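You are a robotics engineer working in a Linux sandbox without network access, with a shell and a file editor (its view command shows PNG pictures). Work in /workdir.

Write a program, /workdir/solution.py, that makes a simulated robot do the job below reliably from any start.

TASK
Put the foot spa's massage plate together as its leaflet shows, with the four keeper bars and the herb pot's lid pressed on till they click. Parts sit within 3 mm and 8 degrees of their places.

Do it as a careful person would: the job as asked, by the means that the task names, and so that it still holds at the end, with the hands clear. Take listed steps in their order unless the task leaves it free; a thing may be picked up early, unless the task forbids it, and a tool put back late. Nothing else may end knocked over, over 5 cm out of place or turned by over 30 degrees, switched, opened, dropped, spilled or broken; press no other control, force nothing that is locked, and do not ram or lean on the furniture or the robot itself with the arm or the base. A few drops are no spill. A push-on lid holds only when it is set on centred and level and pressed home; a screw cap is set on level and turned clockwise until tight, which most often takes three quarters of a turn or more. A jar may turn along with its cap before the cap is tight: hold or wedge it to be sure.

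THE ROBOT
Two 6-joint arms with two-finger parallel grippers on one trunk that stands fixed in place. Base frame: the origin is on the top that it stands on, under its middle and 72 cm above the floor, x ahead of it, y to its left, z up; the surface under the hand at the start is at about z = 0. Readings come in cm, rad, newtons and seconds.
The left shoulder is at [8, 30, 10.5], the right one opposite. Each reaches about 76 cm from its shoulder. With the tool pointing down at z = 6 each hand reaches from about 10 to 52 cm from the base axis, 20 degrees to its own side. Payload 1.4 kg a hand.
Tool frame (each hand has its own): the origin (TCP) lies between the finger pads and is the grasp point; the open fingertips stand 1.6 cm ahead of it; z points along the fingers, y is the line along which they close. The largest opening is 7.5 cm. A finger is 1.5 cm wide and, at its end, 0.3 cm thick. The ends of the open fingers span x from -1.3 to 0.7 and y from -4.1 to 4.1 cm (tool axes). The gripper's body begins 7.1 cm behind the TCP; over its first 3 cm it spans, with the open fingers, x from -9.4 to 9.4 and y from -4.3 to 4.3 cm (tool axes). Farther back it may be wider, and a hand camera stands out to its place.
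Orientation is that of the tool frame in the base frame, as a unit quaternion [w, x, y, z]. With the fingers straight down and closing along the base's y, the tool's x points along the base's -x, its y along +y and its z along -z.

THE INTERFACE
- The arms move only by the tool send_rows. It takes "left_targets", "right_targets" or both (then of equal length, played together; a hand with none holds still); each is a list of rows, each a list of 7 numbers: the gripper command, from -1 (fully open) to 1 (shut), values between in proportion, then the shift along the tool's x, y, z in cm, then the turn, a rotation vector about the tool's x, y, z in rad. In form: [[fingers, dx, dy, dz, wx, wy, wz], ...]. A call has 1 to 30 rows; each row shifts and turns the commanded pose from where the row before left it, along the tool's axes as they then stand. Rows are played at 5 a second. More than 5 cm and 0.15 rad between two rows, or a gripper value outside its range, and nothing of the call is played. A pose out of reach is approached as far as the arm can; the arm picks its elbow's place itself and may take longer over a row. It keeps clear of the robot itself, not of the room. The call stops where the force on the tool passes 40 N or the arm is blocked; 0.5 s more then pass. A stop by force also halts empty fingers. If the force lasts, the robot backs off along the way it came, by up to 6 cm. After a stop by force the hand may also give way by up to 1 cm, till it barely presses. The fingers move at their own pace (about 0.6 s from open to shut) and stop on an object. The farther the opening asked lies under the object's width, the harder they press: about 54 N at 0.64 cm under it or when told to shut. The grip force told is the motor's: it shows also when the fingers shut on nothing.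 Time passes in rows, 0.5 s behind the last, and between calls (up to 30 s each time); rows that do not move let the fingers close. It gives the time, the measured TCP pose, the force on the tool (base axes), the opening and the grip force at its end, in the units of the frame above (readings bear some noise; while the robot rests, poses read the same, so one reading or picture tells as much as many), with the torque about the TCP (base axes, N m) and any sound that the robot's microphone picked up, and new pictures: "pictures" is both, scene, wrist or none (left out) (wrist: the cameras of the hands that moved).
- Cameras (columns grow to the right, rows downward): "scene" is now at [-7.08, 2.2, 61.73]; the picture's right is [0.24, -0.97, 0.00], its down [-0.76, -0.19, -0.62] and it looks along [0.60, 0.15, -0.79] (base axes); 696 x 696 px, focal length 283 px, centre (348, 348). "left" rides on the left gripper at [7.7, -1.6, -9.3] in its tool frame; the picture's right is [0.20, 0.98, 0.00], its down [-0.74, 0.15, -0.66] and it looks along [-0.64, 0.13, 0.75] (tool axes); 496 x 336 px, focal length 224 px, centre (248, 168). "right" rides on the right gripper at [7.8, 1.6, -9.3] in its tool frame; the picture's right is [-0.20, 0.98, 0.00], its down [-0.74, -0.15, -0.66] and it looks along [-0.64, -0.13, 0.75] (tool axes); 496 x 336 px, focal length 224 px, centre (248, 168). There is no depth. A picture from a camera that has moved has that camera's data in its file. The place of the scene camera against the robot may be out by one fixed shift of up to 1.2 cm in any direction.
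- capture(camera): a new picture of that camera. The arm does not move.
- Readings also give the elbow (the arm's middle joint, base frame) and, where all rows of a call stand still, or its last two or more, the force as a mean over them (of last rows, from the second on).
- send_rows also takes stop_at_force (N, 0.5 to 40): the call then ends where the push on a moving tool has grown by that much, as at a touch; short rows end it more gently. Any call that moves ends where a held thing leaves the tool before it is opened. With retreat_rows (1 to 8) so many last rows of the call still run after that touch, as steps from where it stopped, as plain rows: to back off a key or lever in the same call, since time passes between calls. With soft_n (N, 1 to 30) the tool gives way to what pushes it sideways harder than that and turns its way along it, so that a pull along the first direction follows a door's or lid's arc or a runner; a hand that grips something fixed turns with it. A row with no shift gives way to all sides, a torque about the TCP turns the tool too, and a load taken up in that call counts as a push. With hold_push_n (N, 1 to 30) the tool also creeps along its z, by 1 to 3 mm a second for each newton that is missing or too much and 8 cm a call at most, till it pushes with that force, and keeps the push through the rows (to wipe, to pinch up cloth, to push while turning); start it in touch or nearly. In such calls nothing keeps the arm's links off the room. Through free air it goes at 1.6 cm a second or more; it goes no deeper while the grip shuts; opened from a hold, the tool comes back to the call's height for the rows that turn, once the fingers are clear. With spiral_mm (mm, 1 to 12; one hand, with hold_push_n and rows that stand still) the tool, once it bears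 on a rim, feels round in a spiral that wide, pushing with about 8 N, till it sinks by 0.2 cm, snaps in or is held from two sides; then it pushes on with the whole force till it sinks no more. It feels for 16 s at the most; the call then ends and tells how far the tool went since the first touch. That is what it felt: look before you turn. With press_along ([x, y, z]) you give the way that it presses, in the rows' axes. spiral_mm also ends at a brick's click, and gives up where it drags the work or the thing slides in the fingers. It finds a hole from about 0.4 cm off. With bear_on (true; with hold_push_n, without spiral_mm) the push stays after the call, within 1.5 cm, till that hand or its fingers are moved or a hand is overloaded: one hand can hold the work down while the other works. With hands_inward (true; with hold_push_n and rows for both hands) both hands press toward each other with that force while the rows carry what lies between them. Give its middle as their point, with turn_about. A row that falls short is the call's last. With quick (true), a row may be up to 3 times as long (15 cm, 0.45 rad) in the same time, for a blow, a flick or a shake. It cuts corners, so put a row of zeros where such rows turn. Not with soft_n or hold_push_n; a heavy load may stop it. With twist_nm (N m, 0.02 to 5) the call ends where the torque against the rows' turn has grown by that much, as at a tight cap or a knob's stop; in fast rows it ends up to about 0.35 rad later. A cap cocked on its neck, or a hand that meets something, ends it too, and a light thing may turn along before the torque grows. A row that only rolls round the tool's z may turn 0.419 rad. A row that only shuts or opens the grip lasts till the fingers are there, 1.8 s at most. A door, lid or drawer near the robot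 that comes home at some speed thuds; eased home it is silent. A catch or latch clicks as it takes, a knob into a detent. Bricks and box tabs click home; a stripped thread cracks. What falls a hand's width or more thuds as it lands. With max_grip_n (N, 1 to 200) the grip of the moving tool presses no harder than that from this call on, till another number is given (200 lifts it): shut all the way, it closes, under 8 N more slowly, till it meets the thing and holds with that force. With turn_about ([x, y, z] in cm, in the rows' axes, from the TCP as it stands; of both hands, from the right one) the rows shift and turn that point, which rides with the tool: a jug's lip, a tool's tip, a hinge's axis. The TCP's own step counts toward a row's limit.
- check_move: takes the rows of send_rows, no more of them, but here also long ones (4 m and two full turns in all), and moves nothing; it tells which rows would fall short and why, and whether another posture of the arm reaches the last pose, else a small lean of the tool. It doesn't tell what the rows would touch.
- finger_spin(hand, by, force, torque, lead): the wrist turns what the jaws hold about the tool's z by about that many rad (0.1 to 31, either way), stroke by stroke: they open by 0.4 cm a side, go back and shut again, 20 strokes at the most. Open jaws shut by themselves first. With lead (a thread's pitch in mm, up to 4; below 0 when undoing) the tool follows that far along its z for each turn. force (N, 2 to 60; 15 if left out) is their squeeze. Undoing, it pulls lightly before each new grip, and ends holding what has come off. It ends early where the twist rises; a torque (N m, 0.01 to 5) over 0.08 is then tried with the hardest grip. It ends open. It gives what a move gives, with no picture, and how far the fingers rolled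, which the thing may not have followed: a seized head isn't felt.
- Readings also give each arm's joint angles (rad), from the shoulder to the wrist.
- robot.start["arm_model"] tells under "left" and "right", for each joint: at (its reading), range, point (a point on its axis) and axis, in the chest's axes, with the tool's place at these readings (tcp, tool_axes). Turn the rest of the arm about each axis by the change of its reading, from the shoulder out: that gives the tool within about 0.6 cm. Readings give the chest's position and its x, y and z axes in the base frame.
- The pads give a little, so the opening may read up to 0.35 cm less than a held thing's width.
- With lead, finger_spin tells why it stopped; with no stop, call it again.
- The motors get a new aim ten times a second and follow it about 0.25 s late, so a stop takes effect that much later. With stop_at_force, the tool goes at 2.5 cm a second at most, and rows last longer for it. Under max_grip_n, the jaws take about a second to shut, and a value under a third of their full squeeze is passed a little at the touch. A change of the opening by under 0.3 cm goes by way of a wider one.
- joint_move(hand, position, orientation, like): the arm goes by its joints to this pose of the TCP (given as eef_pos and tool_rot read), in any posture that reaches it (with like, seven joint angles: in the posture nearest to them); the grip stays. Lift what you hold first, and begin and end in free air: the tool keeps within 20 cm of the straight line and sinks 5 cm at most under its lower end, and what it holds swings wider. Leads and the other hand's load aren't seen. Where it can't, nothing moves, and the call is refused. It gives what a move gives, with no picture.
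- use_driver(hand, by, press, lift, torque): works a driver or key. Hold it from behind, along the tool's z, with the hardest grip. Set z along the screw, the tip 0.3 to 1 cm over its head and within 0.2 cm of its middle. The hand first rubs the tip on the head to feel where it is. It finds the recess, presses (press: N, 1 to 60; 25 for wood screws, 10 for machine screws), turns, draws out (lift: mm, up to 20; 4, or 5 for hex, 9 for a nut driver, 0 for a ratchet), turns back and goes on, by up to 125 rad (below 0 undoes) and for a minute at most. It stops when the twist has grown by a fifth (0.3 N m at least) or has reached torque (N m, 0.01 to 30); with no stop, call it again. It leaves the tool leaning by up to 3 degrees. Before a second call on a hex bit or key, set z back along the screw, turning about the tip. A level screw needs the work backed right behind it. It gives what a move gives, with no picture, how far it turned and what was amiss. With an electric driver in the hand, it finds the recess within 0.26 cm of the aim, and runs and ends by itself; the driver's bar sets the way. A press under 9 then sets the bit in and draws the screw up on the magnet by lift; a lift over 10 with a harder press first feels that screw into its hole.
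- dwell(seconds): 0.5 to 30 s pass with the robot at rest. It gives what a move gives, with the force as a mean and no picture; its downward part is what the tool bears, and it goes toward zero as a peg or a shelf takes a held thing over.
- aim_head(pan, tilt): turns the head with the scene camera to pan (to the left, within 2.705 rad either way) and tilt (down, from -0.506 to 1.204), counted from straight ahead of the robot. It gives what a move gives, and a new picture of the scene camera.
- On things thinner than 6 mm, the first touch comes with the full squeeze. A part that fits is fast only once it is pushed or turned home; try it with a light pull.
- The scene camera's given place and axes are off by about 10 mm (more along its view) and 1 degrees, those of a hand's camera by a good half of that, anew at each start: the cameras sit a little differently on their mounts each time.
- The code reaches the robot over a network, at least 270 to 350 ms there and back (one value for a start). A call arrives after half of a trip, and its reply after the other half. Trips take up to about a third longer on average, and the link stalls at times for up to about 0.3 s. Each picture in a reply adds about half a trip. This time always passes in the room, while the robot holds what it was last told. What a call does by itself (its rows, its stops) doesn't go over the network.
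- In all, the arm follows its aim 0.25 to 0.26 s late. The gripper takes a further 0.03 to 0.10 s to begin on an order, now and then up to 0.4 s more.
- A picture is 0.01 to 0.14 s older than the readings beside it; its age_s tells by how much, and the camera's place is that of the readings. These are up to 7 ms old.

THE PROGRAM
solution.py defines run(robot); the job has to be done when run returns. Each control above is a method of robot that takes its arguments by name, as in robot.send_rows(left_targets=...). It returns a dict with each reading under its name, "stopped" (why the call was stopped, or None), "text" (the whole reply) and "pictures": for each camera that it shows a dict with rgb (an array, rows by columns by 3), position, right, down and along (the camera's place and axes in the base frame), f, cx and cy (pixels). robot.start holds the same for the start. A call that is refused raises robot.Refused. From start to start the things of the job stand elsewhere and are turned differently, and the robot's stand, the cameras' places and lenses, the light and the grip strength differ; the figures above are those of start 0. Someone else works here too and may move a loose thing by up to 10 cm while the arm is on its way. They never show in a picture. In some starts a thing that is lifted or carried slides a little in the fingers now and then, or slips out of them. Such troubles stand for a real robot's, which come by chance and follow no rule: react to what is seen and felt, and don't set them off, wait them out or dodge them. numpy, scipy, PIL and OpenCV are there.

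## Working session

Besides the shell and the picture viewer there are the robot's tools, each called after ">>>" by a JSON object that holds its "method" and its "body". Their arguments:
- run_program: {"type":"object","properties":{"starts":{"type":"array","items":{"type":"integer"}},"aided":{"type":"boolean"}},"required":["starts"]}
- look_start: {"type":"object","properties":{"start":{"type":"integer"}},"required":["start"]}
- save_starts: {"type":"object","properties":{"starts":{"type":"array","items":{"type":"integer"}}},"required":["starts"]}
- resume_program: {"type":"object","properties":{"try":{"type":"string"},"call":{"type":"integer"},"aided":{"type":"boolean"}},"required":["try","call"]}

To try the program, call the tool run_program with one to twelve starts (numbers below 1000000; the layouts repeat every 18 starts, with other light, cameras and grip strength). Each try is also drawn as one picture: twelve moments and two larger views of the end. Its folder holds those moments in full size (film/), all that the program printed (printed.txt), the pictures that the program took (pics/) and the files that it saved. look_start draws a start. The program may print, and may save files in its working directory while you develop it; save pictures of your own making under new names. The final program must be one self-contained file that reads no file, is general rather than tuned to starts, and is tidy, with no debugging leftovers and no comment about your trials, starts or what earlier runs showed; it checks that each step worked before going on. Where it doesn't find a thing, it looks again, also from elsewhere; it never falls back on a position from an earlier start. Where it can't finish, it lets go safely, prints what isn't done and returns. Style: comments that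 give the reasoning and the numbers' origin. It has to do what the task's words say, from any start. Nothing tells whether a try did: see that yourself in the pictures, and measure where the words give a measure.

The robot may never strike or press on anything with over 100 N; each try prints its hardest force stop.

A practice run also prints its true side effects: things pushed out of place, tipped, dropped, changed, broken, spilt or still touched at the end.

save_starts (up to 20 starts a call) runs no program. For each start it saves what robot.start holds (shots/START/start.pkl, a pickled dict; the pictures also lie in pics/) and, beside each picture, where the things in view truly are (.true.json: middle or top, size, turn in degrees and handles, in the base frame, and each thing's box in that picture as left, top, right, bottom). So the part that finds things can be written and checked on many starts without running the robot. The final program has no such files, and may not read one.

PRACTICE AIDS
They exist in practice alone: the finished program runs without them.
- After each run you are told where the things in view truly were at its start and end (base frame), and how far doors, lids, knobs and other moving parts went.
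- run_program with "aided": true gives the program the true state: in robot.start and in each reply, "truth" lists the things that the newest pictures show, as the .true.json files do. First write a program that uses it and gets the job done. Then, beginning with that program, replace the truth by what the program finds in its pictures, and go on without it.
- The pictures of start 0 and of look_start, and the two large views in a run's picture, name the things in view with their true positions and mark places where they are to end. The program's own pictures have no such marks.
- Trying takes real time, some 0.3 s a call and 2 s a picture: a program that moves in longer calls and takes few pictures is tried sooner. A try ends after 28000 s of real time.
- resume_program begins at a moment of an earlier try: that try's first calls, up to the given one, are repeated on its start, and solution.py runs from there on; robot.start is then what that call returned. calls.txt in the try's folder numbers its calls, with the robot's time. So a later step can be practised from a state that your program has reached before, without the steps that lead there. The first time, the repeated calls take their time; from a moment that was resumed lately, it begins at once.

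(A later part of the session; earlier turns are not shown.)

```bash
cd /workdir; cat src/g_arm.py src/h_plan.py src/i_survey.py
```

```text
from f_room import *
# --------------------------------------------------------------------------------------
# An arm's moves.  "Aims" are commanded poses; all other poses are true ones.
# --------------------------------------------------------------------------------------

OPEN = 7.5                           # the fingers' largest opening
GRIP_N = 30                          # enough to press a part home by friction, which takes under 15 N


class Trouble(Exception):
    """A step did not work out; the caller may try again."""


def way_out(T):
    """The most upward direction along which the fingers slide past what lies between them."""
    y = T[..., :3, 1]
    return unit(EZ - y[..., 2:] * y)


class Arm:
    def __init__(self, robot, side):
        self.robot, self.side = robot, side
        self.body = Body(robot.start, side)
        self.snaps = self.pops = 0       # how often a part was heard to click on, and to come off
        self.read(robot.start)
        self.aim, self.opening = self.reading, OPEN
        self.trail = np.zeros(6)         # by how much the aim leads the reading in a slow descent
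        self.residual = np.zeros(6)      # by how much the last sighting corrects the body model here
        self.load, self.hold = None, None    # the part in the fingers, and its pose in the tool's frame
        self.failures = []               # tool poses at which something went wrong
        self.mount = self.find_mount(robot.start["pictures"][side])
        self.white = None                # the plate's colour in this camera
        self.park = self.leaning((16, 54 * np.sign(self.body.base[1, 3]), 14), 5 * DEG, 0)

    def read(self, reply):
        w, x, y, z = reply[self.side + "_tool_rot"]
        self.reading = pose(reply[self.side + "_eef_pos"], Rotation.from_quat([x, y, z, w]).as_matrix())
        self.q = self.body.inverse(self.reading)
        self.width = reply[self.side + "_gripper_width"]
        heard = str(reply.get("heard"))
        self.snaps += heard.count("snap")
        self.pops += heard.count("pop")

    def find_mount(self, picture):
        """The camera's true pose on the hand, from where it sees the open fingers."""
        view = View(picture)
        view.T = inv(self.reading) @ view.told
        guesses = [pose(view.T[:3, 2] * depth) for depth in np.arange(-1.6, 1.7, 0.4)]
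        return inv(locate(view, hand_shape(OPEN), np.eye(4), spread(0.9, 0.6), guesses, 50, 9).T) @ view.T

    @property
    def tool(self):
        return nudged(self.body.true_pose(self.q), self.residual)

    def leaning(self, place, pitch, roll):
        """The tool pointing down, pitched outward from the arm's foot and rolled about its axis."""
        x, y = np.array(place[:2]) - self.body.base[:2, 3]
        return pose(place, rot(EZ * np.arctan2(y, x)) @ rot(-EY * pitch) @ rot(EZ * roll) @ DOWN)

    def rows(self, aims):
        steps = inv([self.aim] + aims[:-1]) @ aims
        fingers = np.full(len(steps), 1 - 2 * self.opening / OPEN)
        return {self.side + "_targets": np.c_[fingers, steps[:, :3, 3], rotvec(steps[:, :3, :3])].tolist()}

    def play(self, aims, **options):
        """Sends the aims, and gives the last reply."""
        for first in range(0, len(aims), 30):
            some = aims[first:first + 30]
            reply = self.robot.send_rows(**self.rows(some), **options)
            self.read(reply)
            self.aim = some[-1]
            short = "out of reach" in reply["text"]
            if short or reply["stopped"]:
                self.aim, self.trail = self.reading, np.zeros(6)     # the robot does the same
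            if self.load and self.width < self.load.kind.width - 0.5:
                raise Trouble(f"the {self.load.kind.name} slipped out of the fingers")
            if reply["stopped"]:
                raise Trouble(reply["stopped"])
            if short and norm(twist_between(self.reading, some[-1]) / np.repeat([2, 0.2], 3)) > 1:
                raise Trouble(f"the {self.side} hand fell short")
        return reply

    def look(self):
        """A picture from the hand at rest."""
        picture = self.play([self.aim], pictures="wrist")["pictures"][self.side]
        return View(picture, self.tool @ self.mount, [(hand_shape(round(self.width, 1)), inv(self.mount), 0.15)])

    def set_fingers(self, opening):
        self.opening = min(opening, OPEN)
        self.play([self.aim] * 4, max_grip_n=GRIP_N)

    def aim_for(self, T):
        return nudged(self.body.forward(self.body.angles_for(nudged(T, -self.residual))), self.trail)

    def line(self, *legs):
        """Aims along straight lines; each leg is a pose and the cm that a row takes toward it."""
        aims = [self.aim]
        for T, pace in legs:
            start = aims[-1]
            twist = twist_between(start, self.aim_for(T))
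            count = int(max(norm(twist[:3]) / pace, norm(twist[3:]) / (0.1 * min(pace, 1))) + 0.999) or 1
            aims += [nudged(start, twist * (k + 1) / count) for k in range(count)]
        return aims[1:]

    def glide(self, *legs):
        aims = self.line(*legs)
        self.play(aims + aims[-1:])

    def is_at(self, T, within):
        """Height counts little: the joints stick and slip by up to 3 mm that way, which does no harm."""
        miss = twist_between(self.tool, T)
        return norm(miss[:2]) < within and abs(miss[2]) < 0.3 and norm(miss[3:]) < 20 * DEG * within

    def settle(self, T, within):
        """Brings the tool to T despite the joints' friction.

        The arm trails its aim by about the same amount whenever it has come slowly straight down.
        So it comes down to T, and hops up and comes down again with that amount added.
        """
        most = np.repeat([0.9, 0.06], 3)         # more than this is a touch, not friction
        for _ in range(4):
            top = shifted(T, 0.6 * EZ)
            self.glide((top, 0.7), (top, 1), (T, 0.21))
            self.trail = np.clip(twist_between(self.reading, self.aim), -most, most)
            if self.is_at(T, within):
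                break

    def balls(self):
        balls = hand_balls(max(self.width, self.opening))
        if self.load:
            own = self.load.kind.balls
            balls = np.vstack([balls, np.c_[apply(self.hold, own[:, :3]), own[:, 3]]])
        return balls

    def guard_gap(self, q):
        """For each row of joint angles, how far the robot's guard is from stopping the hand."""
        poses, joints = self.body.forward(q), self.body.joints(q)
        points = GUARD[:, :3] @ poses[:, :3, :3].transpose(0, 2, 1) + (poses[:, :3, 3] - joints[:, 0])[:, None]
        link = (joints[:, 1] - joints[:, 0])[:, None]
        along = np.clip((points * link).sum(axis=2) / (link * link).sum(axis=2), 0, 1)[..., None]
        own = (norm(points - along * link, axis=2) - GUARD[:, 3]).min(axis=1) - UPPER_ARM
        return np.minimum(own, clearance(poses, GUARD, GUARDED))

    def sweep(self, stops):
        """Joint angles along straight lines in joint space, in steps that one row may take."""
        path = [stops[0]]
        for a, b in zip(stops, stops[1:]):
            poses = self.body.forward(np.linspace(a, b, 9))
            steps = twist_between(poses[:-1], poses[1:])
            count = int(8 * max(norm(steps[:, :3], axis=1).max() / 3, norm(steps[:, 3:], axis=1).max() / 0.135)) + 1
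            path += list(np.linspace(a, b, count + 1)[1:])
            if norm(b - a) > 0.02:
                path.append(b)           # the arm follows late, and would cut the corner

    def route(self, T, blocks, clutter):
        """Aims to T: up, across and down, as low as keeps 1.5 cm from everything.

        Near the robot itself, the hand first draws away toward the middle of its workspace.
        """
        body, balls = self.body, self.balls()
        first, last = body.inverse(self.aim), body.angles_for(T)
        ends = np.array([body.true_pose(first), T])
        wanted = min(1.5, clearance(ends, balls, blocks).min() - 0.1)
        guard_wanted = min(1, self.guard_gap(np.array([first, last])).min() - 0.1)
        near = norm(twist_between(*ends) / np.repeat([6, 0.7], 3)) < 1
        routes = []
        for detour, height in itertools.product((False, True), (0, 8, 10, 12, 14, 17)):
            raised = shifted(ends, np.outer(np.maximum(height - ends[:, 2, 3], 0), EZ))
            high = list(np.clip(body.angles_for(raised), body.limits[:, 0] + 0.04, body.limits[:, 1] - 0.04))
            if detour:
                middle = self.leaning((30, 0.6 * body.base[1, 3], max(height, 14)), 10 * DEG, 0)
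                high.insert(1, np.r_[body.inverse(middle)[:5], (first[5] + last[5]) / 2])
            path = self.sweep([first, *high, last])
            gap = min(clearance(body.true_pose(path), balls, blocks).min() - wanted,
                      self.guard_gap(path).min() - guard_wanted,
                      0 if near else clearance(body.true_pose(self.sweep(high)), balls, clutter).min())
            routes.append((gap, path[1:]))
            if gap >= 0:
                break
        return list(body.forward(max(routes, key=lambda route: route[0])[1]))

    def travel(self, T, blocks, clutter):
        aims = self.route(T, blocks, clutter)
        self.trail, self.residual = self.trail * np.r_[EZ, 0, 0, 0], np.zeros(6)
        self.play(aims)

    def is_allowed(self, standoff, T, blocks, clutter):
        """Asks the robot whether the hand may come to T, with 5 mm to spare all round."""
        aims = self.route(standoff, blocks, clutter)
        aims = aims[::-1][::len(aims) // 24 + 1][::-1]
        aims += [self.aim_for(shifted(T, 0.5 * way)) for way in (0 * EX, EX, EY, -EX, -EY)]
        return "fall short" not in self.robot.check_move(**self.rows(aims))["text"]
from g_arm import *
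# --------------------------------------------------------------------------------------
# Choosing grips.
# --------------------------------------------------------------------------------------

STANDOFF = 4.5                       # the hand looks from this far before it reaches for a part
TAKE_GAP, LEAVE_GAP = 1.2, 0.6       # how much wider than a part the fingers come, and go


def awkwardness(arm, poses, opening, ground, blocks, near=None):
    """A cost for coming down to each tool pose with the fingers so far open; inf if it can't be done.

    Each term is about 1 where its matter begins to be a nuisance.
    """
    body, flat = arm.body, poses.reshape(-1, 4, 4)
    cost = np.full(len(flat), np.inf)
    out = way_out(flat)
    q, raised = (body.angles_for(shifted(flat, out * d)) for d in (0, STANDOFF))
    slack = np.minimum(body.slack(q), body.slack(raised))
    tilt = np.arccos(np.clip(-flat[:, 2, 2], -1, 1))
    can = np.flatnonzero((slack > 0.04) & (tilt < 62 * DEG))
    balls = hand_balls(opening)
    if len(can):
        can = can[clearance(flat[can], balls, ground) > 0.08]
    if len(can):
        T = flat[can]
        gap = np.min([clearance(shifted(T, out[can] * d), balls, blocks) for d in (0, 1.5)], axis=0)
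        guard = np.minimum(arm.guard_gap(q[can]), arm.guard_gap(raised[can]))
        # The camera judges places best when it looks down steeply.
        slant = np.arccos(unit(T[:, :3, :3] @ arm.mount[:3, 3])[:, 2])
        total = ((tilt[can] / (25 * DEG)) ** 2 + 0.3 / (np.abs(gap) + 0.05) + (0.2 / slack[can]) ** 2
                 + np.maximum(2.5 - guard, 0) ** 2 + (np.maximum(slant - 42 * DEG, 0) / (12 * DEG)) ** 2)
        for failure in arm.failures:     # another try is made in another way
            total += 6 * np.exp(-((twist_between(T, failure) / np.repeat([4, 0.4], 3)) ** 2).sum(axis=1))
        if near is not None:             # no change of mind for a small gain
            total += np.minimum(norm(twist_between(T, near)[:, 3:], axis=1) / 0.3, 2)
        cost[can] = np.where((gap > 0.03) & (guard > -0.5), total, np.inf)
    return cost.reshape(poses.shape[:-2])


def best_grips(arm, kind, T, grips, gap, ground, blocks, near=None):
    """For each grip on a part at T: the least cost over the part's spins, and that tool pose."""
    poses = T @ kind.spins @ grips[:, None]
    cost = awkwardness(arm, poses, kind.width + gap, ground, blocks, near)
    return cost.min(axis=1), poses[np.arange(len(cost)), cost.argmin(axis=1)]
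from h_plan import *
# --------------------------------------------------------------------------------------
# Survey: finding the board and the loose parts by colour, in pictures redrawn from above.
# --------------------------------------------------------------------------------------

CELL = 0.25                          # about one pixel of the scene camera
TABLE = np.stack(np.meshgrid(np.arange(0, 78, CELL), np.arange(-62, 62, CELL), [0], indexing="ij"), axis=-1)[:, :, 0]

# Measured colours as log(red / green), log(blue / green) and log(brightness), each relative to
# the plate's white, which takes out a camera's cast: (means, spreads).
PALETTE = {
    "brown": ((0.37, -0.31, -1.3), (0.08, 0.1, 0.4)),
    "orange": ((0.54, -0.68, -0.85), (0.09, 0.18, 0.4)),
    "teal": ((-0.65, 0.05, -1), (0.16, 0.06, 0.4)),
    "green": ((-0.26, -0.55, -1.1), (0.08, 0.14, 0.45)),
    "dark": ((0.09, -0.02, -1.25), (0.07, 0.07, 0.35)),
    "grey": ((0, 0.04, -0.45), (0.05, 0.05, 0.3)),
    "white": ((0, 0, 0.08), (0.04, 0.05, 0.17)),
    "mat": ((-0.19, 0.01, -0.55), (0.04, 0.04, 0.3)),
    "wood": ((0.17, -0.24, -0.4), (0.06, 0.11, 0.3)),
    "green cloth": ((-0.55, -0.2, -0.9), (0.12, 0.07, 0.4)),
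    "yellow cloth": ((0.05, -0.8, -0.7), (0.06, 0.2, 0.4)),
    "blue cloth": ((-0.3, 0.3, -0.5), (0.1, 0.1, 0.4))}
# How much each colour speaks for a kind, the most distinct kinds first.  The herbs are dark, and
# a bar has a grey sheen.
LOOKS = {BROWN: {"brown": 1}, ORANGE: {"orange": 1, "brown": 0.3}, TEAL: {"teal": 1}, POT: {"green": 1.2, "dark": 0.3},
         LID: {"white": 1.1}, BAR: {"dark": 1, "grey": 0.9}, PUMICE: {"grey": 1, "dark": 0.6, "white": 0.6}}


def from_above(view, height):
    return sample(view.rgb, view.pixels(apply(inv(view.T), TABLE + EZ * height))).clip(0)


def stencil_axes(reach, yaw):
    """For each cell of a square stencil, its place in a frame that is turned by yaw."""
    u, v = np.mgrid[-reach:reach + CELL / 2:CELL, -reach:reach + CELL / 2:CELL]
    return u * np.cos(yaw) + v * np.sin(yaw), v * np.cos(yaw) - u * np.sin(yaw)


def filtered(image, stencil):
    return cv2.filter2D(np.float32(image), -1, np.float32(stencil), borderType=cv2.BORDER_CONSTANT)


def find_plate(view):
    """The plate's pose, or None.  The view's camera is corrected so that it sees the plate there."""
    top = np.log(from_above(view, MAT) + 10)
    green = top[..., 1] - top[..., 0]
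    green = np.clip(green - np.median(green), 0, 0.25)       # the mat is greener than the wood
    guesses = []
    for yaw in np.arange(-30, 31, 2.5) * DEG:
        x, y = stencil_axes(42, yaw)
        outside, plate = off_board(x, y), (np.abs(x) < 8.5) & (np.abs(y) < 13)
        mat, rest = (outside < -0.7) & ~plate, (-0.7 < outside) & (outside < 2) | plate
        score = filtered(green, mat / mat.sum() - rest / rest.sum())
        guesses.append((score.max(), yawed(TABLE.reshape(-1, 3)[score.argmax()] + EZ * MAT, yaw)))
    guess = max(guesses, key=lambda guess: guess[0])[1]
    fit = refine(view, BOARD, guess, guess, spread(2, 2), (10, 8, 6, 4, 3, 2, 2))
    if fit.share < 0.6:
        return None
    # The board lies level on the table, so its seeming tilt and height are the camera's errors.
    eye = view.T[:3, 3]
    x, y, _ = eye + turn_between(fit.T[:3, 2], EZ) @ (fit.T[:3, 3] - eye)
    plate = yawed((x, y, MAT), yaw_of(fit.T))
    view.T = plate @ inv(fit.T) @ view.T
    return plate


def white_of(view, plate):
    """The colour of the plate's lit floor in this picture."""
    points = np.array(list(itertools.product(range(-7, 8), range(-10, 11), [SLAB])), float)
    M = inv(view.T) @ plate
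    colours = sample(view.rgb, view.pixels(apply(M, points[view.shows(PLATE, M, points)])))
    return np.median(colours[colours.sum(axis=1) >= np.median(colours.sum(axis=1))], axis=0)


def tints(top, white):
    """For each colour of the palette, how likely each cell is to show it."""
    log = np.log(top / np.float32(white) + 0.03)
    features = np.dstack([log[..., 0] - log[..., 1], log[..., 2] - log[..., 1], log.mean(axis=2)])
    likely = {name: (1 + (((features - np.float32(mean)) / np.float32(sigma)) ** 2).sum(axis=2) / 6) ** -4.5
              / np.float32(np.prod(sigma)) for name, (mean, sigma) in PALETTE.items()}
    total = sum(likely.values())
    return {name: value / total for name, value in likely.items()}


def blobs(tint, plain, kind, count):
    """The best (score, place, yaw) of patches that have the kind's size and tint, and plain ground around."""
    a, b, r, h = kind.size
    a, b, r = (h, r, 0) if kind.lies else (a, b, r)
    yaws = np.arange(0, 180, 180 if r else 3 if kind is BAR else 15) * DEG
    scores = []
    for yaw in yaws:
        x, y = stencil_axes(np.ceil(a + r + 3), yaw)
        outside = beyond(np.abs(x) - a, np.abs(y) - b) - r
        inner, ring = outside < 0, (1 < outside) & (outside < 2.2)
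        scores.append(filtered(tint, inner / inner.sum()) + filtered(plain, ring / ring.sum()) - 1)
    scores, found = np.array(scores), []
    for _ in range(count):
        k, i, j = np.unravel_index(scores.argmax(), scores.shape)
        found.append((scores[k, i, j], TABLE[i, j], yaws[k]))
        x, y, _ = np.moveaxis(apply(inv(yawed(TABLE[i, j], yaws[k])), TABLE), -1, 0)
        scores[:, (np.abs(x) < 1.5 * (a + r)) & (np.abs(y) < b + r + 0.8)] = -1
    return found
```

```bash
cd /workdir; cat src/j_bench.py
```

```text
from i_survey import *
# --------------------------------------------------------------------------------------
# The bench: where everything is known to be, and how pictures tell that.
# --------------------------------------------------------------------------------------


class Part:
    def __init__(self, kind, T):
        self.kind, self.T = kind, T
        self.upright = True              # a bar may lie on its side or on its back; T leaves that out


class Seat:
    def __init__(self, kind, T):
        self.kind, self.T, self.filled = kind, T, False


def level_pose(kind, place, yaw):
    """A part at rest, with its long side along that yaw."""
    return yawed(place, yaw + kind.lies * np.pi / 2) @ pose(R=kind.rest)


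def merit(fit):
    """Of two equally clean fits, the one that explains more is the likelier."""
    return fit.share * fit.count ** 0.25


class Bench:
    def __init__(self, plate):
        self.plate = plate               # all sightings are referred to this pose
        self.seats = [Seat(kind, plate @ pose(p, kind.rest)) for kind, places in STEPS.items() for p in places]
        self.loose = []
        self.ground, self.clutter = moved(plate, GROUND), moved(plate, CLUTTER)
        self.misses = []                 # (kind, place) where a close look found no such part

    def things(self, but=None):
        """The parts as blocks."""
        return [(thing.T, thing.kind.size) for thing in self.loose + self.filled() if thing is not but]

    def blocks(self, but=None):
        return moved(self.plate, FIXTURES + LEAFLET) + ROBOT + self.things(but)

    def filled(self):
        return [seat for seat in self.seats if seat.filled]

    def free(self, kind):
        return [seat for seat in self.seats if seat.kind is kind and not seat.filled]

    def missing(self, kind):
        return len(self.free(kind)) - sum(part.kind is kind for part in self.loose)

    def rested(self, kind, T):
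        """T raised or lowered till the part just touches the board or the table."""
        x, y, z = apply(inv(self.plate) @ T, kind.balls[:, :3]).T
        return shifted(T, EZ * (np.where(off_board(x, y) < 0, 0, -MAT) - z).max())

    # ---- From afar.

    def in_sight(self, view, blocks):
        """Which cells of the table the picture shows past these blocks."""
        screen = Shape()
        for T, (a, b, r, h) in blocks:
            screen.solid(apply(T, list(itertools.product((-a - r, a + r), (-b - r, b + r), (-h, h)))))
        view = copy.copy(view)
        view.screens = view.screens + [(screen, inv(view.T), 0.8)]
        coarse = TABLE[2::4, 2::4] + EZ * 1.6
        seen = view.shows(Shape(), inv(view.T), coarse.reshape(-1, 3)).reshape(coarse.shape[:2])
        return np.kron(seen, np.ones((4, 4))) > 0

    def spot(self, view, white, blocks=()):
        """Adds those of the parts not yet accounted for that the picture shows."""
        tint = tints(from_above(view, 1.6), white)           # 1.6: the height of most parts' middles
        x, y, _ = np.moveaxis(apply(inv(self.plate), TABLE), -1, 0)
        on_plate = (np.abs(x - 0.5) < 10) & (np.abs(y) < 14.5)
        plain = tint["mat"] + tint["wood"] + on_plate * (tint["white"] + tint["grey"])
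        tint["white"], tint["grey"] = tint["white"] * ~on_plate, tint["grey"] * ~on_plate
        eye = view.T[:3, 3]
        for kind, looks in LOOKS.items():
            if self.missing(kind) > 0:
                seen = self.in_sight(view, ROBOT + moved(self.plate, LEAFLET) + self.things() + list(blocks))
                found = blobs(seen * sum(weight * tint[colour] for colour, weight in looks.items()),
                              np.where(seen, plain, 0.6), kind, self.missing(kind) + 2)
                ranked = []
                for score, place, yaw in found:
                    height = self.rested(kind, level_pose(kind, place, yaw))[2, 3]
                    place = eye + (place + EZ * 1.6 - eye) * (eye[2] - height) / (eye[2] - 1.6)
                    score -= 0.12 * sum(k is kind and norm(p - place) < 2.5 for k, p in self.misses)
                    ranked.append((score, Part(kind, level_pose(kind, place, yaw))))
                # Parts in the open score 0.5 to 0.9; the edges of other things up to about 0.45.
                ranked.sort(key=lambda pair: -pair[0])
                least = 0.48 if kind is BAR else 0.3
                self.loose += [part for score, part in ranked[:self.missing(kind)] if score > least]

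    # ---- From close by, with a hand's camera.

    def look(self, arm):
        """A picture whose camera pose is corrected by the plate, where enough of that shows."""
        view = arm.look()
        hand = view.screens
        model, covers = copy.deepcopy(PLATE), [(arm.load.kind, arm.tool @ arm.hold)] if arm.load else []
        for seat in self.filled():
            if seat.kind is BAR:         # a bar that has clicked sits exactly, and stands in for its wall
                model.add(BAR.shape, inv(self.plate) @ seat.T)
            else:
                covers.append((seat.kind, seat.T))
        view.screens = hand + [(kind.shape, inv(view.T) @ T, 0.25) for kind, T in covers]
        view.fixed = self.fix(arm, view, model)
        if view.fixed and arm.white is None:
            arm.white = white_of(view, self.plate)
        view.screens = hand
        return view

    def fix(self, arm, view, model):
        """Learns the tool's true pose from the plate in the picture; tells whether that worked."""
        tool, doubt = arm.tool, arm.body.doubt(arm.q)
        lever = np.eye(6)                # from a twist of the plate to the same twist at the tool
        lever[:3, 3:] = np.cross(np.eye(3), self.plate[:3, 3] - tool[:3, 3])
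        prior = lever.T @ inv(9 * doubt) @ lever
        unsure = np.sqrt(np.trace(doubt[3:, 3:])) > 1.5 * DEG
        fit = refine(view, model, self.plate, self.plate, prior, (8, 5, 3, 2, 2))
        if unsure or fit.share < 0.7 and fit.count > 100:
            guesses = [view.T @ pose(EZ * depth, rot(EZ * roll * DEG)) @ inv(view.T) @ self.plate
                       for depth in (-1.5, 0, 1.5) for roll in ((-6, -3, 0, 3, 6) if unsure else (0,))]
            fit = max(fit, locate(view, model, self.plate, prior, guesses, 60 if unsure else 20, 6),
                      key=lambda fit: fit.share)
        # Right fits bear out 70 to 95 % of the samples, wrong ones about half.
        if fit.share < 0.65 or fit.count < (200 if unsure else 80):
            return False
        true = self.plate @ inv(fit.T) @ tool
        arm.residual = arm.body.learn(arm.q, true, lever @ inv(fit.information) @ lever.T)
        view.T = arm.tool @ arm.mount
        return True

    def ways_to_lie(self, kind, T):
        """Groups of (pose, doubt of its height, doubt of its tilt) for a part near T, the likeliest first."""
        along = T[:3, 2 if kind.lies else 0]
        level = self.rested(kind, level_pose(kind, T[:3, 3], np.arctan2(along[1], along[0])))
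        along = level[:3, 2 if kind.lies else 0]
        across = np.cross(EZ, along)

        def leaned(axis, tilt):
            return nudged(level, np.r_[0, 0, 0, axis * tilt * DEG])

        x, y, _ = apply(inv(self.plate) @ level, kind.balls[:, :3]).T
        outside = off_board(x, y)
        if outside.min() < 0.7 and outside.max() > -0.7:     # a part across the board's edge may lean
            edge = np.argmax([x.mean() - BOARD_X[1], BOARD_X[0] - x.mean(), y.mean() - BOARD_Y[1], BOARD_Y[0] - y.mean()])
            down = self.plate[:3, :3] @ (EX, -EX, EY, -EY)[edge]
            if kind is BAR:
                leans = [leaned(across * np.sign(along @ down) * pitch - along * np.sign(across @ down) * roll, 1)
                         for pitch, roll in ((4, 0), (7, 0), (4, 12), (3, 24))]
            else:
                leans = [leaned(np.cross(EZ, down), tilt) for tilt in (15, 24, 33)]
            yield [(level, 0.5, 1)] + [(self.rested(kind, lean), 0.5, 8) for lean in leans]
        else:
            yield [(level, 0.25, 1)]
        if (beyond(np.abs(x) - 8.5, np.abs(y) - 26.5) < 0).any():     # fallen on the plate or the cradles
            axes = (across,) if kind.lies or kind is BAR else (across, along)
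            leans = [level] + [leaned(axis, tilt * (10 if kind is BAR else 22)) for axis in axes for tilt in (-1, 1)]
            yield [(shifted(lean, EZ * rise), 1, 12) for lean in leans for rise in (0.7, 2, 3.3)]

    def sight(self, arm, part, view):
        """Fits a loose part near where it is expected; tells whether it is there."""
        kind = part.kind
        view.screens += [(shape, inv(view.T) @ self.plate, 0.05) for shape in (CRADLES, PLATE)]
        # The survey tells a bar's yaw to 3 degrees, a roller's to 12; the lid's holes repeat every 60.
        yaws = range(-30, 30, 10) if kind is LID else (-12, -6, 0, 6, 12) if kind.lies else (0,) if kind.round else (-4, 0, 4)
        fit = None
        for group in self.ways_to_lie(kind, part.T):
            fits = [locate(view, kind.shape, T, spread([1.5, 1.5, height], [tilt, tilt, 40]),
                           [nudged(T, np.r_[0, 0, 0, T[:3, 2] * yaw * DEG if kind is LID else EZ * yaw * DEG]) for yaw in yaws],
                           32, 3) for T, height, tilt in group]
            on_ground = fit is None or merit(fit) > max(map(merit, fits)) - 0.2
            if fit is None or not on_ground:
                fit = max(fits, key=merit)
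            if fit.share > 0.8:
                break
        if fit.share < 0.6 or fit.count < 30:
            return False
        # What a part on the ground seems to lack or exceed in height is the arm's error.
        drop = self.rested(kind, fit.T)[2, 3] - fit.T[2, 3]
        drop *= on_ground and abs(drop) < 0.5 and not kind.lies and not view.fixed
        part.T = shifted(fit.T, EZ * drop)
        arm.residual[2] += drop
        part.upright = kind is not BAR or self.shows_top(view, fit.T)
        return True

    @staticmethod
    def shows_top(view, T):
        """Whether the face that a bar turns up has the plain holes of its top."""
        points = apply(inv(view.T) @ T, BAR.shape.spots[:, :3])
        _, depth = find_spots(view.rgb, view.pixels(points), 0.85 * view.f * BAR.shape.spots[:, 3] / points[:, 2], 2)
        return depth.max() > 0.1

    @staticmethod
    def find_in_hand(arm, view, first_hold):
        """Updates the held part's pose in the hand, where it may have slid or swung; tells if it was seen."""
        kind, tool = arm.load.kind, arm.tool
        expected, axes = tool @ arm.hold, tool[:3, :3]
        fit = locate(view, kind.shape, expected, spread([0.2, 0.06, 0.15], [2, 3, 2], axes), [expected], 6, 2)
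        if fit.share < 0.9:
            pinch = pose(EZ * 1.2)
            guesses = [tool @ pinch @ pose(EZ * depth, rot(EY * pitch * DEG)) @ inv(pinch) @ first_hold
                       for depth in (-0.4, 0.2, 0.8) for pitch in range(-32, 33, 8)]
            wide = locate(view, kind.shape, tool @ first_hold, spread([1, 0.06, 0.6], [2, 20, 2], axes), guesses, 25, 8)
            if merit(wide) > merit(fit) + 0.2:
                fit = wide
        if fit.share > 0.5:
            arm.hold = inv(tool) @ fit.T
        return fit.share > 0.5

    @staticmethod
    def is_on(seat, T):
        """Within the task's 3 mm and 8 degrees; one camera tells depth, here mostly height, less well."""
        miss = twist_between(seat.kind.like(seat.T, T), T)
        turn = np.cross(miss[3:], T[:3, 0]) if seat.kind is BAR else miss[3:]
        return norm(miss[:3] * [1, 1, 0.7]) < 0.3 and norm(turn) < 5.5 * DEG

    def shows_seated(self, view, seat, T):
        """Whether the picture shows a part in the seat, turned about as T is."""
        T = seat.kind.like(seat.T, T)
        view.screens.append((PLATE, inv(view.T) @ self.plate, 0))
        fit = locate(view, seat.kind.shape, T, spread(0.4, 5), [T], 8, 2)
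        return fit.share > 0.6 and self.is_on(seat, fit.T)

    # ---- Free places.

    def stages(self, part):
        """Poses on the free mat before the plate in which to put a part down for a better grip."""
        kind = part.kind
        yaws = np.arange(0, 360, 30 if kind is BAR or kind.lies else 360) * DEG
        poses = np.array([self.plate @ level_pose(kind, (x, y, kind.height), yaw)
                          for x in (-19, -17, -14.5) for y in range(-24, 25, 4) for yaw in yaws])
        gap = clearance(poses, kind.balls, self.blocks(part) + self.ground[2:])
        return poses[gap >= min(1.2, gap.max())]
```

```bash
cd /workdir; cat src/k_job.py
```

```text
from j_bench import *
# --------------------------------------------------------------------------------------
# The job.
# --------------------------------------------------------------------------------------

DETOUR = 8                           # the cost of putting a part down and gripping it anew
ROLL = 57 * DEG                      # a bar tipped past 45 degrees falls on its next face
PATIENCE = 8                         # troubles in a row after which the job is given up


class Job:
    def __init__(self, robot):
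        self.robot = robot
        self.arms = [Arm(robot, side) for side in ("left", "right")]
        self.busy = None                 # the arm that is over the table
        self.bench = self.scene = self.white = None

    # ---- Getting about.

    def make_way(self, arm):
        """Only one arm works at a time; the other one waits beside the table."""
        if self.busy not in (None, arm):
            self.go(self.busy, self.busy.park)
        self.busy = arm

    def go(self, arm, T):
        self.make_way(arm)
        arm.travel(T, self.bench.ground + self.bench.blocks(), self.bench.clutter)

    def viewpoint(self, arm, target, roll, distance):
        """Takes the hand to where it points at the target, rolled by about that much, if it can."""
        poses = np.array([arm.leaning(target, pitch * DEG, (roll + more) * DEG) @ pose(-EZ * distance)
                          for pitch in range(-20, 50, 8) for more in (0, -20, 20)])
        cost = awkwardness(arm, poses, OPEN, self.bench.clutter, self.bench.blocks())
        if np.isfinite(cost.min()):
            arm.opening = OPEN
            self.go(arm, poses[cost.argmin()])
        return np.isfinite(cost.min())

    # ---- Finding things.

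    def begin(self):
        """Swings both arms aside and finds the plate; the head looks again from other angles if need be."""
        rows = {}
        for arm in self.arms:
            rows.update(arm.rows(list(arm.body.forward(np.linspace(arm.q, arm.body.inverse(arm.park), 21)))[1:]))
        reply = self.robot.send_rows(**rows)
        for arm in self.arms:
            arm.read(reply)
            arm.aim = arm.reading if reply["stopped"] or "out of reach" in reply["text"] else arm.park
        for pan, tilt in ((0, 1), (0.3, 0.9), (-0.3, 0.9), (0, 0.7), (0, 1.2)):
            view = View(self.robot.aim_head(pan=pan, tilt=tilt)["pictures"]["scene"])
            plate = find_plate(view)
            if plate is not None:
                self.bench, self.scene, self.white = Bench(plate), view.T, white_of(view, plate)
                return
        raise Trouble("the massage plate was not found")

    def survey(self):
        """Finds all loose parts anew with the scene camera."""
        self.make_way(None)
        links = []
        for arm in self.arms:
            joints = arm.body.joints(arm.q)
            links += [(pose((a + b) / 2, turn_between(EZ, b - a)), (4, 4, 0, norm(b - a) / 2 + 3))
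                      for a, b in zip(joints, joints[1:])]
        self.bench.loose = []
        self.bench.spot(View(self.robot.capture(camera="scene")["pictures"]["scene"], self.scene), self.white, links)

    def calibrate(self, arm):
        """Looks at the plate with the wrist in different postures, which shows the joints' errors."""
        for roll, y in ((0, 0), (65, 5), (-65, -5), (30, -3), (-30, 3), (0, 0)):
            if len(arm.body.sightings) < 3 and self.viewpoint(arm, apply(self.bench.plate, (0, y, WALL)), roll, 10):
                self.bench.look(arm)
        if len(arm.body.sightings) < 2:
            raise Trouble(f"the {arm.side} camera does not find the plate")

    def search(self, kind):
        """Looks over the table with the hands' cameras for a part that the scene camera does not show."""
        for x, y in ((14, 42), (20, 12), (50, 34), (42, 8)):
            for arm in sorted(self.arms, key=lambda arm: arm is not self.busy):
                self.calibrate(arm)
                if self.viewpoint(arm, (x, y * np.sign(arm.body.base[1, 3]), 0), 0, 15):
                    self.bench.spot(self.bench.look(arm), arm.white)
                if self.bench.missing(kind) < len(self.bench.free(kind)):
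                    return
        raise Trouble(f"no {kind.name} was found")

    # ---- Planning.

    def putting(self, arm, kind, grips, but=None):
        """For each grip, the cost of bringing a part so held to each free seat."""
        bench = self.bench
        return np.array([best_grips(arm, kind, seat.T, grips, LEAVE_GAP, bench.ground, bench.blocks(but))[0]
                         for seat in bench.free(kind)])

    def onward(self, part):
        """For each arm and grip, the least cost of seating the part; and the most that is worth paying."""
        costs = {arm: self.putting(arm, part.kind, part.kind.grips, part).min(axis=0) for arm in self.arms}
        best = min(cost.min() for cost in costs.values())
        if not np.isfinite(best):
            raise Trouble(f"no hand can reach a seat with a {part.kind.name}")
        return costs, best + DETOUR

    def plan(self, part, arms, near=None):
        """The best (cost, arm, tool pose) for taking the part, with an eye to seating it."""
        bench, kind = self.bench, part.kind
        onward, limit = self.onward(part)
        plans = []
        for arm in arms:
            cost, poses = best_grips(arm, kind, part.T, kind.grips, TAKE_GAP, bench.ground, bench.blocks(part), near)
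            cost += (np.minimum(onward[arm], limit) if part.upright else 0) + 1.0 * (arm is not self.busy)
            plans.append((cost.min(), arm, poses[cost.argmin()]))
        return min(plans, key=lambda plan: plan[0])

    def allowed_plan(self, part, arms, near=None):
        """The best arm and tool pose that the robot's guard lets pass."""
        bench = self.bench
        for _ in range(12):
            cost, arm, T = self.plan(part, arms, near)
            if not np.isfinite(cost):
                break
            self.make_way(arm)
            arm.opening = part.kind.width + TAKE_GAP
            if arm.is_allowed(shifted(T, way_out(T) * STANDOFF), T, bench.ground + bench.blocks(), bench.clutter):
                return arm, T
            arm.failures.append(T)
        return None, None

    # ---- Handling.

    def approach(self, part):
        """Brings a hand over the part and finds it exactly; gives the arm and the pose for gripping."""
        arm, T = self.allowed_plan(part, self.arms)
        for _ in range(5):
            if arm is None:
                break
            if len(arm.body.sightings) < 2:
                self.calibrate(arm)
                arm, T = self.allowed_plan(part, self.arms)
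                continue
            arm.opening = OPEN
            self.go(arm, shifted(T, way_out(T) * STANDOFF))
            if not self.bench.sight(arm, part, self.bench.look(arm)):
                self.bench.misses.append((part.kind, part.T[:3, 3]))
                self.bench.loose.remove(part)
                arm.failures.append(T)
                raise Trouble(f"the {part.kind.name} is not where it was seen")
            before, looked = T, arm
            arm, T = self.allowed_plan(part, [arm], arm.tool)
            if arm is None:
                arm, T = self.allowed_plan(part, self.arms)
            # The look holds good only for about the same posture of the arm.
            if arm is looked and norm(twist_between(before, T) / np.repeat([4, 0.6], 3)) < 1:
                return arm, T
        raise Trouble(f"no hand can get a grip on the {part.kind.name}")

    def take(self, arm, part, T):
        kind, out = part.kind, way_out(T)
        arm.failures.append(T)           # till it has proved good
        arm.opening = kind.width + TAKE_GAP
        arm.settle(shifted(T, out * 2 * kind.height), 0.15)
        arm.glide((shifted(T, -0.05 * EZ), 0.3))
        if arm.tool[2, 3] - T[2, 3] > 0.4:
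            raise Trouble(f"the fingers met something beside the {kind.name}")
        arm.set_fingers(0)
        if abs(arm.width - kind.width) > 0.4:
            raise Trouble(f"the fingers missed the {kind.name}")
        arm.failures.pop()
        self.bench.loose.remove(part)
        # The shut fingers centre the part and square it to their faces.
        hold = inv(arm.tool) @ part.T
        axis = hold[:3, 2 if kind.round else 0]
        square = turn_between(axis, axis * [1, 0, 1])
        if kind is BAR:
            side = square @ hold[:3, 1]
            square = turn_between(side, EY * np.sign(side[1])) @ square
        arm.load, arm.hold = part, pose(hold[:3, 3] * [1, 0, 1], square @ hold[:3, :3])
        arm.glide((shifted(T, EZ * 2), 0.5), (shifted(T, EZ * STANDOFF), 1.3))

    def present(self, arm, seat, first_hold):
        """Lines the held part up just above its seat; gives the tool's pose for the seat, or None."""
        bench, kind = self.bench, seat.kind
        hover = EZ * (kind.entry + 0.5)
        planned, low = None, False
        for _ in range(7):
            # A part that has shifted much in the fingers calls for another posture, and another look.
            if planned is None or norm(twist_between(planned, arm.hold) / np.repeat([0.5, 0.12], 3)) > 1:
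                cost, (T,) = best_grips(arm, kind, seat.T, inv(arm.hold)[None], LEAVE_GAP, bench.ground, bench.blocks())
                if not np.isfinite(cost[0]):
                    return None
                self.go(arm, shifted(T, hover + 1.7 * EZ))
                planned, low = arm.hold, False
            else:
                arm.settle(shifted(T, hover), 0.1)
                low = True
            view, before = bench.look(arm), arm.hold
            if not bench.find_in_hand(arm, view, first_hold):
                return None
            T = kind.like(seat.T, arm.tool @ arm.hold) @ inv(arm.hold)
            if low and norm(twist_between(before, arm.hold) / np.repeat([0.2, 0.05], 3)) < 1:
                if not arm.is_at(shifted(T, hover), 0.06):
                    arm.settle(shifted(T, hover), 0.06)
                return T
        return None

    @staticmethod
    def lower(arm, kind, T):
        """Lowers the held part into its seat; tells whether it got there, and clicked if it should.

        The arm is soft, about 14 N for each cm that its aim lies too deep, so the aim sets the push:
        4 N for a part that just drops in, and up to 22 N for one that has to click.
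        """
        snaps = arm.snaps
        depths = (0.3, 0.6, 0.9, 1.2, 1.6) if kind.clicks else (0.25, 0.55)
        for level in [kind.entry - 0.9] * (kind.entry > 1.5) + [-depth for depth in depths]:
            arm.glide((shifted(T, EZ * level), 0.25))
            height = arm.tool[2, 3] - T[2, 3]
            if arm.snaps > snaps or not kind.clicks and level < 0 and height < 0.25:
                return True
            if height > max(level, 0) + 0.55 and not -0.5 < level < 0:
                break
        return False

    def let_go(self, arm):
        """Eases the push, opens the fingers and draws them out; gives the part's pose."""
        T, kind = arm.tool, arm.load.kind
        arm.load = None
        arm.glide((T, 0.3))
        arm.set_fingers(arm.width + LEAVE_GAP + 0.1)
        arm.glide((shifted(T, way_out(T) * (kind.height + 1.2)), 0.5))
        arm.opening = OPEN
        arm.glide((shifted(T, way_out(T) * STANDOFF), 1))
        return T @ arm.hold

    def seat(self, arm):
        """Puts the held part in a free seat; tells whether it has let go of it there."""
        bench, part, first_hold = self.bench, arm.load, arm.hold
        kind = part.kind
        cost = self.putting(arm, kind, inv(arm.hold)[None])[:, 0]
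        if not part.upright or cost.min() > self.onward(part)[1] + 2:
            return False
        seat = bench.free(kind)[cost.argmin()]
        for _ in range(3):
            T = self.present(arm, seat, first_hold)
            if T is None:
                break
            if self.lower(arm, kind, T):
                part.T = self.let_go(arm)
                seat.filled = bench.shows_seated(bench.look(arm), seat, part.T) or kind.clicks
                if not seat.filled:
                    bench.loose.append(part)
                return True
            print(f"the {kind.name} did not go in; lifting it for another try")
            arm.glide((shifted(T, EZ * (kind.entry + 2.2)), 0.5))
        return False

    def set_down(self, arm):
        """Puts the held part on the mat where it can best be taken again; a bar is rolled on if need be."""
        bench, part = self.bench, arm.load
        kind, blocks = part.kind, bench.blocks()
        stages = bench.stages(part)
        tipped = stages if part.upright else shifted(stages @ turns(0, ROLL), 0.75 * EZ)
        # A part that sits too askew in the fingers is put down leaning, and drops level.
        for pitch in (0, -14, 14, -28, 28):
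            grip = turns(1, pitch * DEG) @ arm.hold
            spins = kind.spins[::len(kind.spins) // 24] if kind.round else np.eye(4)[None]
            poses = tipped[:, None] @ spins @ inv(grip)
            cost = awkwardness(arm, poses, kind.width + LEAVE_GAP, bench.ground, blocks)
            if np.isfinite(cost.min()):
                break
        else:
            raise Trouble(f"there is no place to put the {kind.name} down")
        poses, cost = poses[np.arange(len(cost)), cost.argmin(axis=1)], cost.min(axis=1)
        onward = self.onward(part)[0]
        choice = [i for i in np.argsort(cost)[:40:2] if np.isfinite(cost[i])]
        later = [min((best_grips(other, kind, stages[i], kind.grips, TAKE_GAP, bench.ground, blocks)[0]
                      + onward[other]).min() for other in self.arms) for i in choice]
        best = choice[np.argmin(cost[choice] + np.minimum(later, 99))]
        T = poses[best]
        if part.upright:
            T = bench.rested(kind, T @ arm.hold) @ inv(arm.hold)
        self.go(arm, shifted(T, 3 * EZ))
        bench.look(arm)
        arm.settle(shifted(T, 0.8 * EZ), 0.3)
        arm.glide((shifted(T, -0.2 * EZ), 0.25))
        part.T, part.upright = stages[best], True
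        bench.loose.append(part)
        self.let_go(arm)

    def press(self, seat):
        """Presses on a seated part with the shut fingertips; tells whether it clicked."""
        bench, kind = self.bench, seat.kind
        grips = np.array(grips_at([(0, 0, kind.height)], (0, 0, 1.64)))
        plans = [(arm, *best_grips(arm, kind, seat.T, grips, -kind.width, bench.ground, bench.blocks(seat)))
                 for arm in self.arms]
        arm, cost, poses = min(plans, key=lambda plan: plan[1].min() + (plan[0] is not self.busy))
        T = poses[cost.argmin()]
        if not np.isfinite(cost.min()):
            return False
        self.calibrate(arm)
        arm.opening = OPEN
        self.go(arm, shifted(T, STANDOFF * EZ))
        part = Part(kind, seat.T)
        if not bench.sight(arm, part, bench.look(arm)) or norm(part.T[:2, 3] - seat.T[:2, 3]) > 0.4:
            seat.filled = False
            bench.loose.append(part)
            return True
        arm.set_fingers(0)
        arm.settle(shifted(T, EZ), 0.1)
        clicked = self.lower(arm, kind, T)
        arm.glide((shifted(T, STANDOFF * EZ), 0.7))
        return clicked

    # ---- The whole.

    def unclicked(self):
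        """How many of the seated parts that clicked have been heard to come off again."""
        return sum(seat.kind.clicks for seat in self.bench.filled()) - sum(arm.snaps - arm.pops for arm in self.arms)

    def secure(self):
        """Presses the parts that should have clicked, the nearest to the hand first, till all have."""
        place = (self.busy or self.arms[0]).tool[:3, 3]
        for seat in sorted(self.bench.filled(), key=lambda seat: norm(seat.T[:3, 3] - place)):
            if seat.kind.clicks and self.unclicked() > 0:
                self.press(seat)
        if self.unclicked() > 0:
            raise Trouble("a part does not click home")

    def fit_one(self, kind):
        """Takes one part of this kind a step further: into its seat, or to a better place."""
        bench = self.bench
        if bench.missing(kind) == len(bench.free(kind)):
            self.search(kind)
        part = min((part for part in bench.loose if part.kind is kind), key=lambda part: self.plan(part, self.arms)[0])
        arm, T = self.approach(part)
        for seat in bench.free(kind):    # it may have fallen into its seat
            if part.upright and bench.is_on(seat, part.T):
                seat.filled = True
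                bench.loose.remove(part)
                return
        self.take(arm, part, T)
        if not self.seat(arm):
            self.set_down(arm)

    def recover(self):
        """Frees the hand, and finds out anew where everything lies."""
        arm, bench = self.busy, self.bench
        known = list(bench.loose)
        if arm:
            if arm.load and arm.width < arm.load.kind.width - 0.5:
                fallen, arm.load = arm.load, None
                known.append(Part(fallen.kind, bench.rested(fallen.kind, arm.tool @ arm.hold)))
            if not arm.load:
                arm.set_fingers(arm.width + LEAVE_GAP)
            arm.glide((shifted(arm.tool, EZ * np.clip(9 - arm.tool[2, 3], 1, STANDOFF)), 0.6))
            if arm.load:
                self.set_down(arm)
        self.survey()
        # Pale parts do not stand out on the plate: they are looked for where they were last.
        for part in known:
            if bench.missing(part.kind) > 0 and all(norm(part.T[:3, 3] - other.T[:3, 3]) > 2.5 for other in bench.loose):
                bench.loose.append(part)

    def work(self):
        self.begin()
        self.survey()
        bench, upset = self.bench, False
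        most, idle = 0, 0
        while idle < PATIENCE and (upset or self.unclicked() > 0 or len(bench.filled()) < len(bench.seats)):
            try:
                if upset:
                    self.recover()
                    upset = False
                elif self.unclicked() > 0:
                    self.secure()
                else:
                    self.fit_one(next(seat.kind for seat in bench.seats if not seat.filled))
                    idle += 0.5
            except (Trouble, self.robot.Refused) as trouble:
                print("trouble:", trouble)
                upset, idle = True, idle + 1
            if len(bench.filled()) > most:
                most, idle = len(bench.filled()), 0
                for arm in self.arms:
                    arm.failures = []

    def finish(self):
        """Leaves nothing in the fingers and the hands clear of everything."""
        arm = self.busy
        if arm and arm.load:
            # Straight down, till the part rests on whatever lies below.
            T = self.bench.rested(arm.load.kind, arm.tool @ arm.hold) @ inv(arm.hold)
            try:
                arm.play(arm.line((T, 0.3)), stop_at_force=12)
            except Trouble:
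                pass
            self.let_go(arm)
        self.make_way(None)

    def report(self):
        if not self.bench:
            print("not done: nothing was fitted")
            return
        left = [f"{len(self.bench.free(kind))} x {kind.name}" for kind in STEPS if self.bench.free(kind)]
        left += ["pressing home a part that came loose"] * (self.unclicked() > 0)
        print("not done: " + ", ".join(left) if left else "done: all parts are in place, and the bars and the lid clicked")


def run(robot):
    job = Job(robot)
    for stage in (job.work, job.finish):
        try:
            stage()
        except (Trouble, robot.Refused) as trouble:
            print("trouble:", trouble)
    job.report()
```

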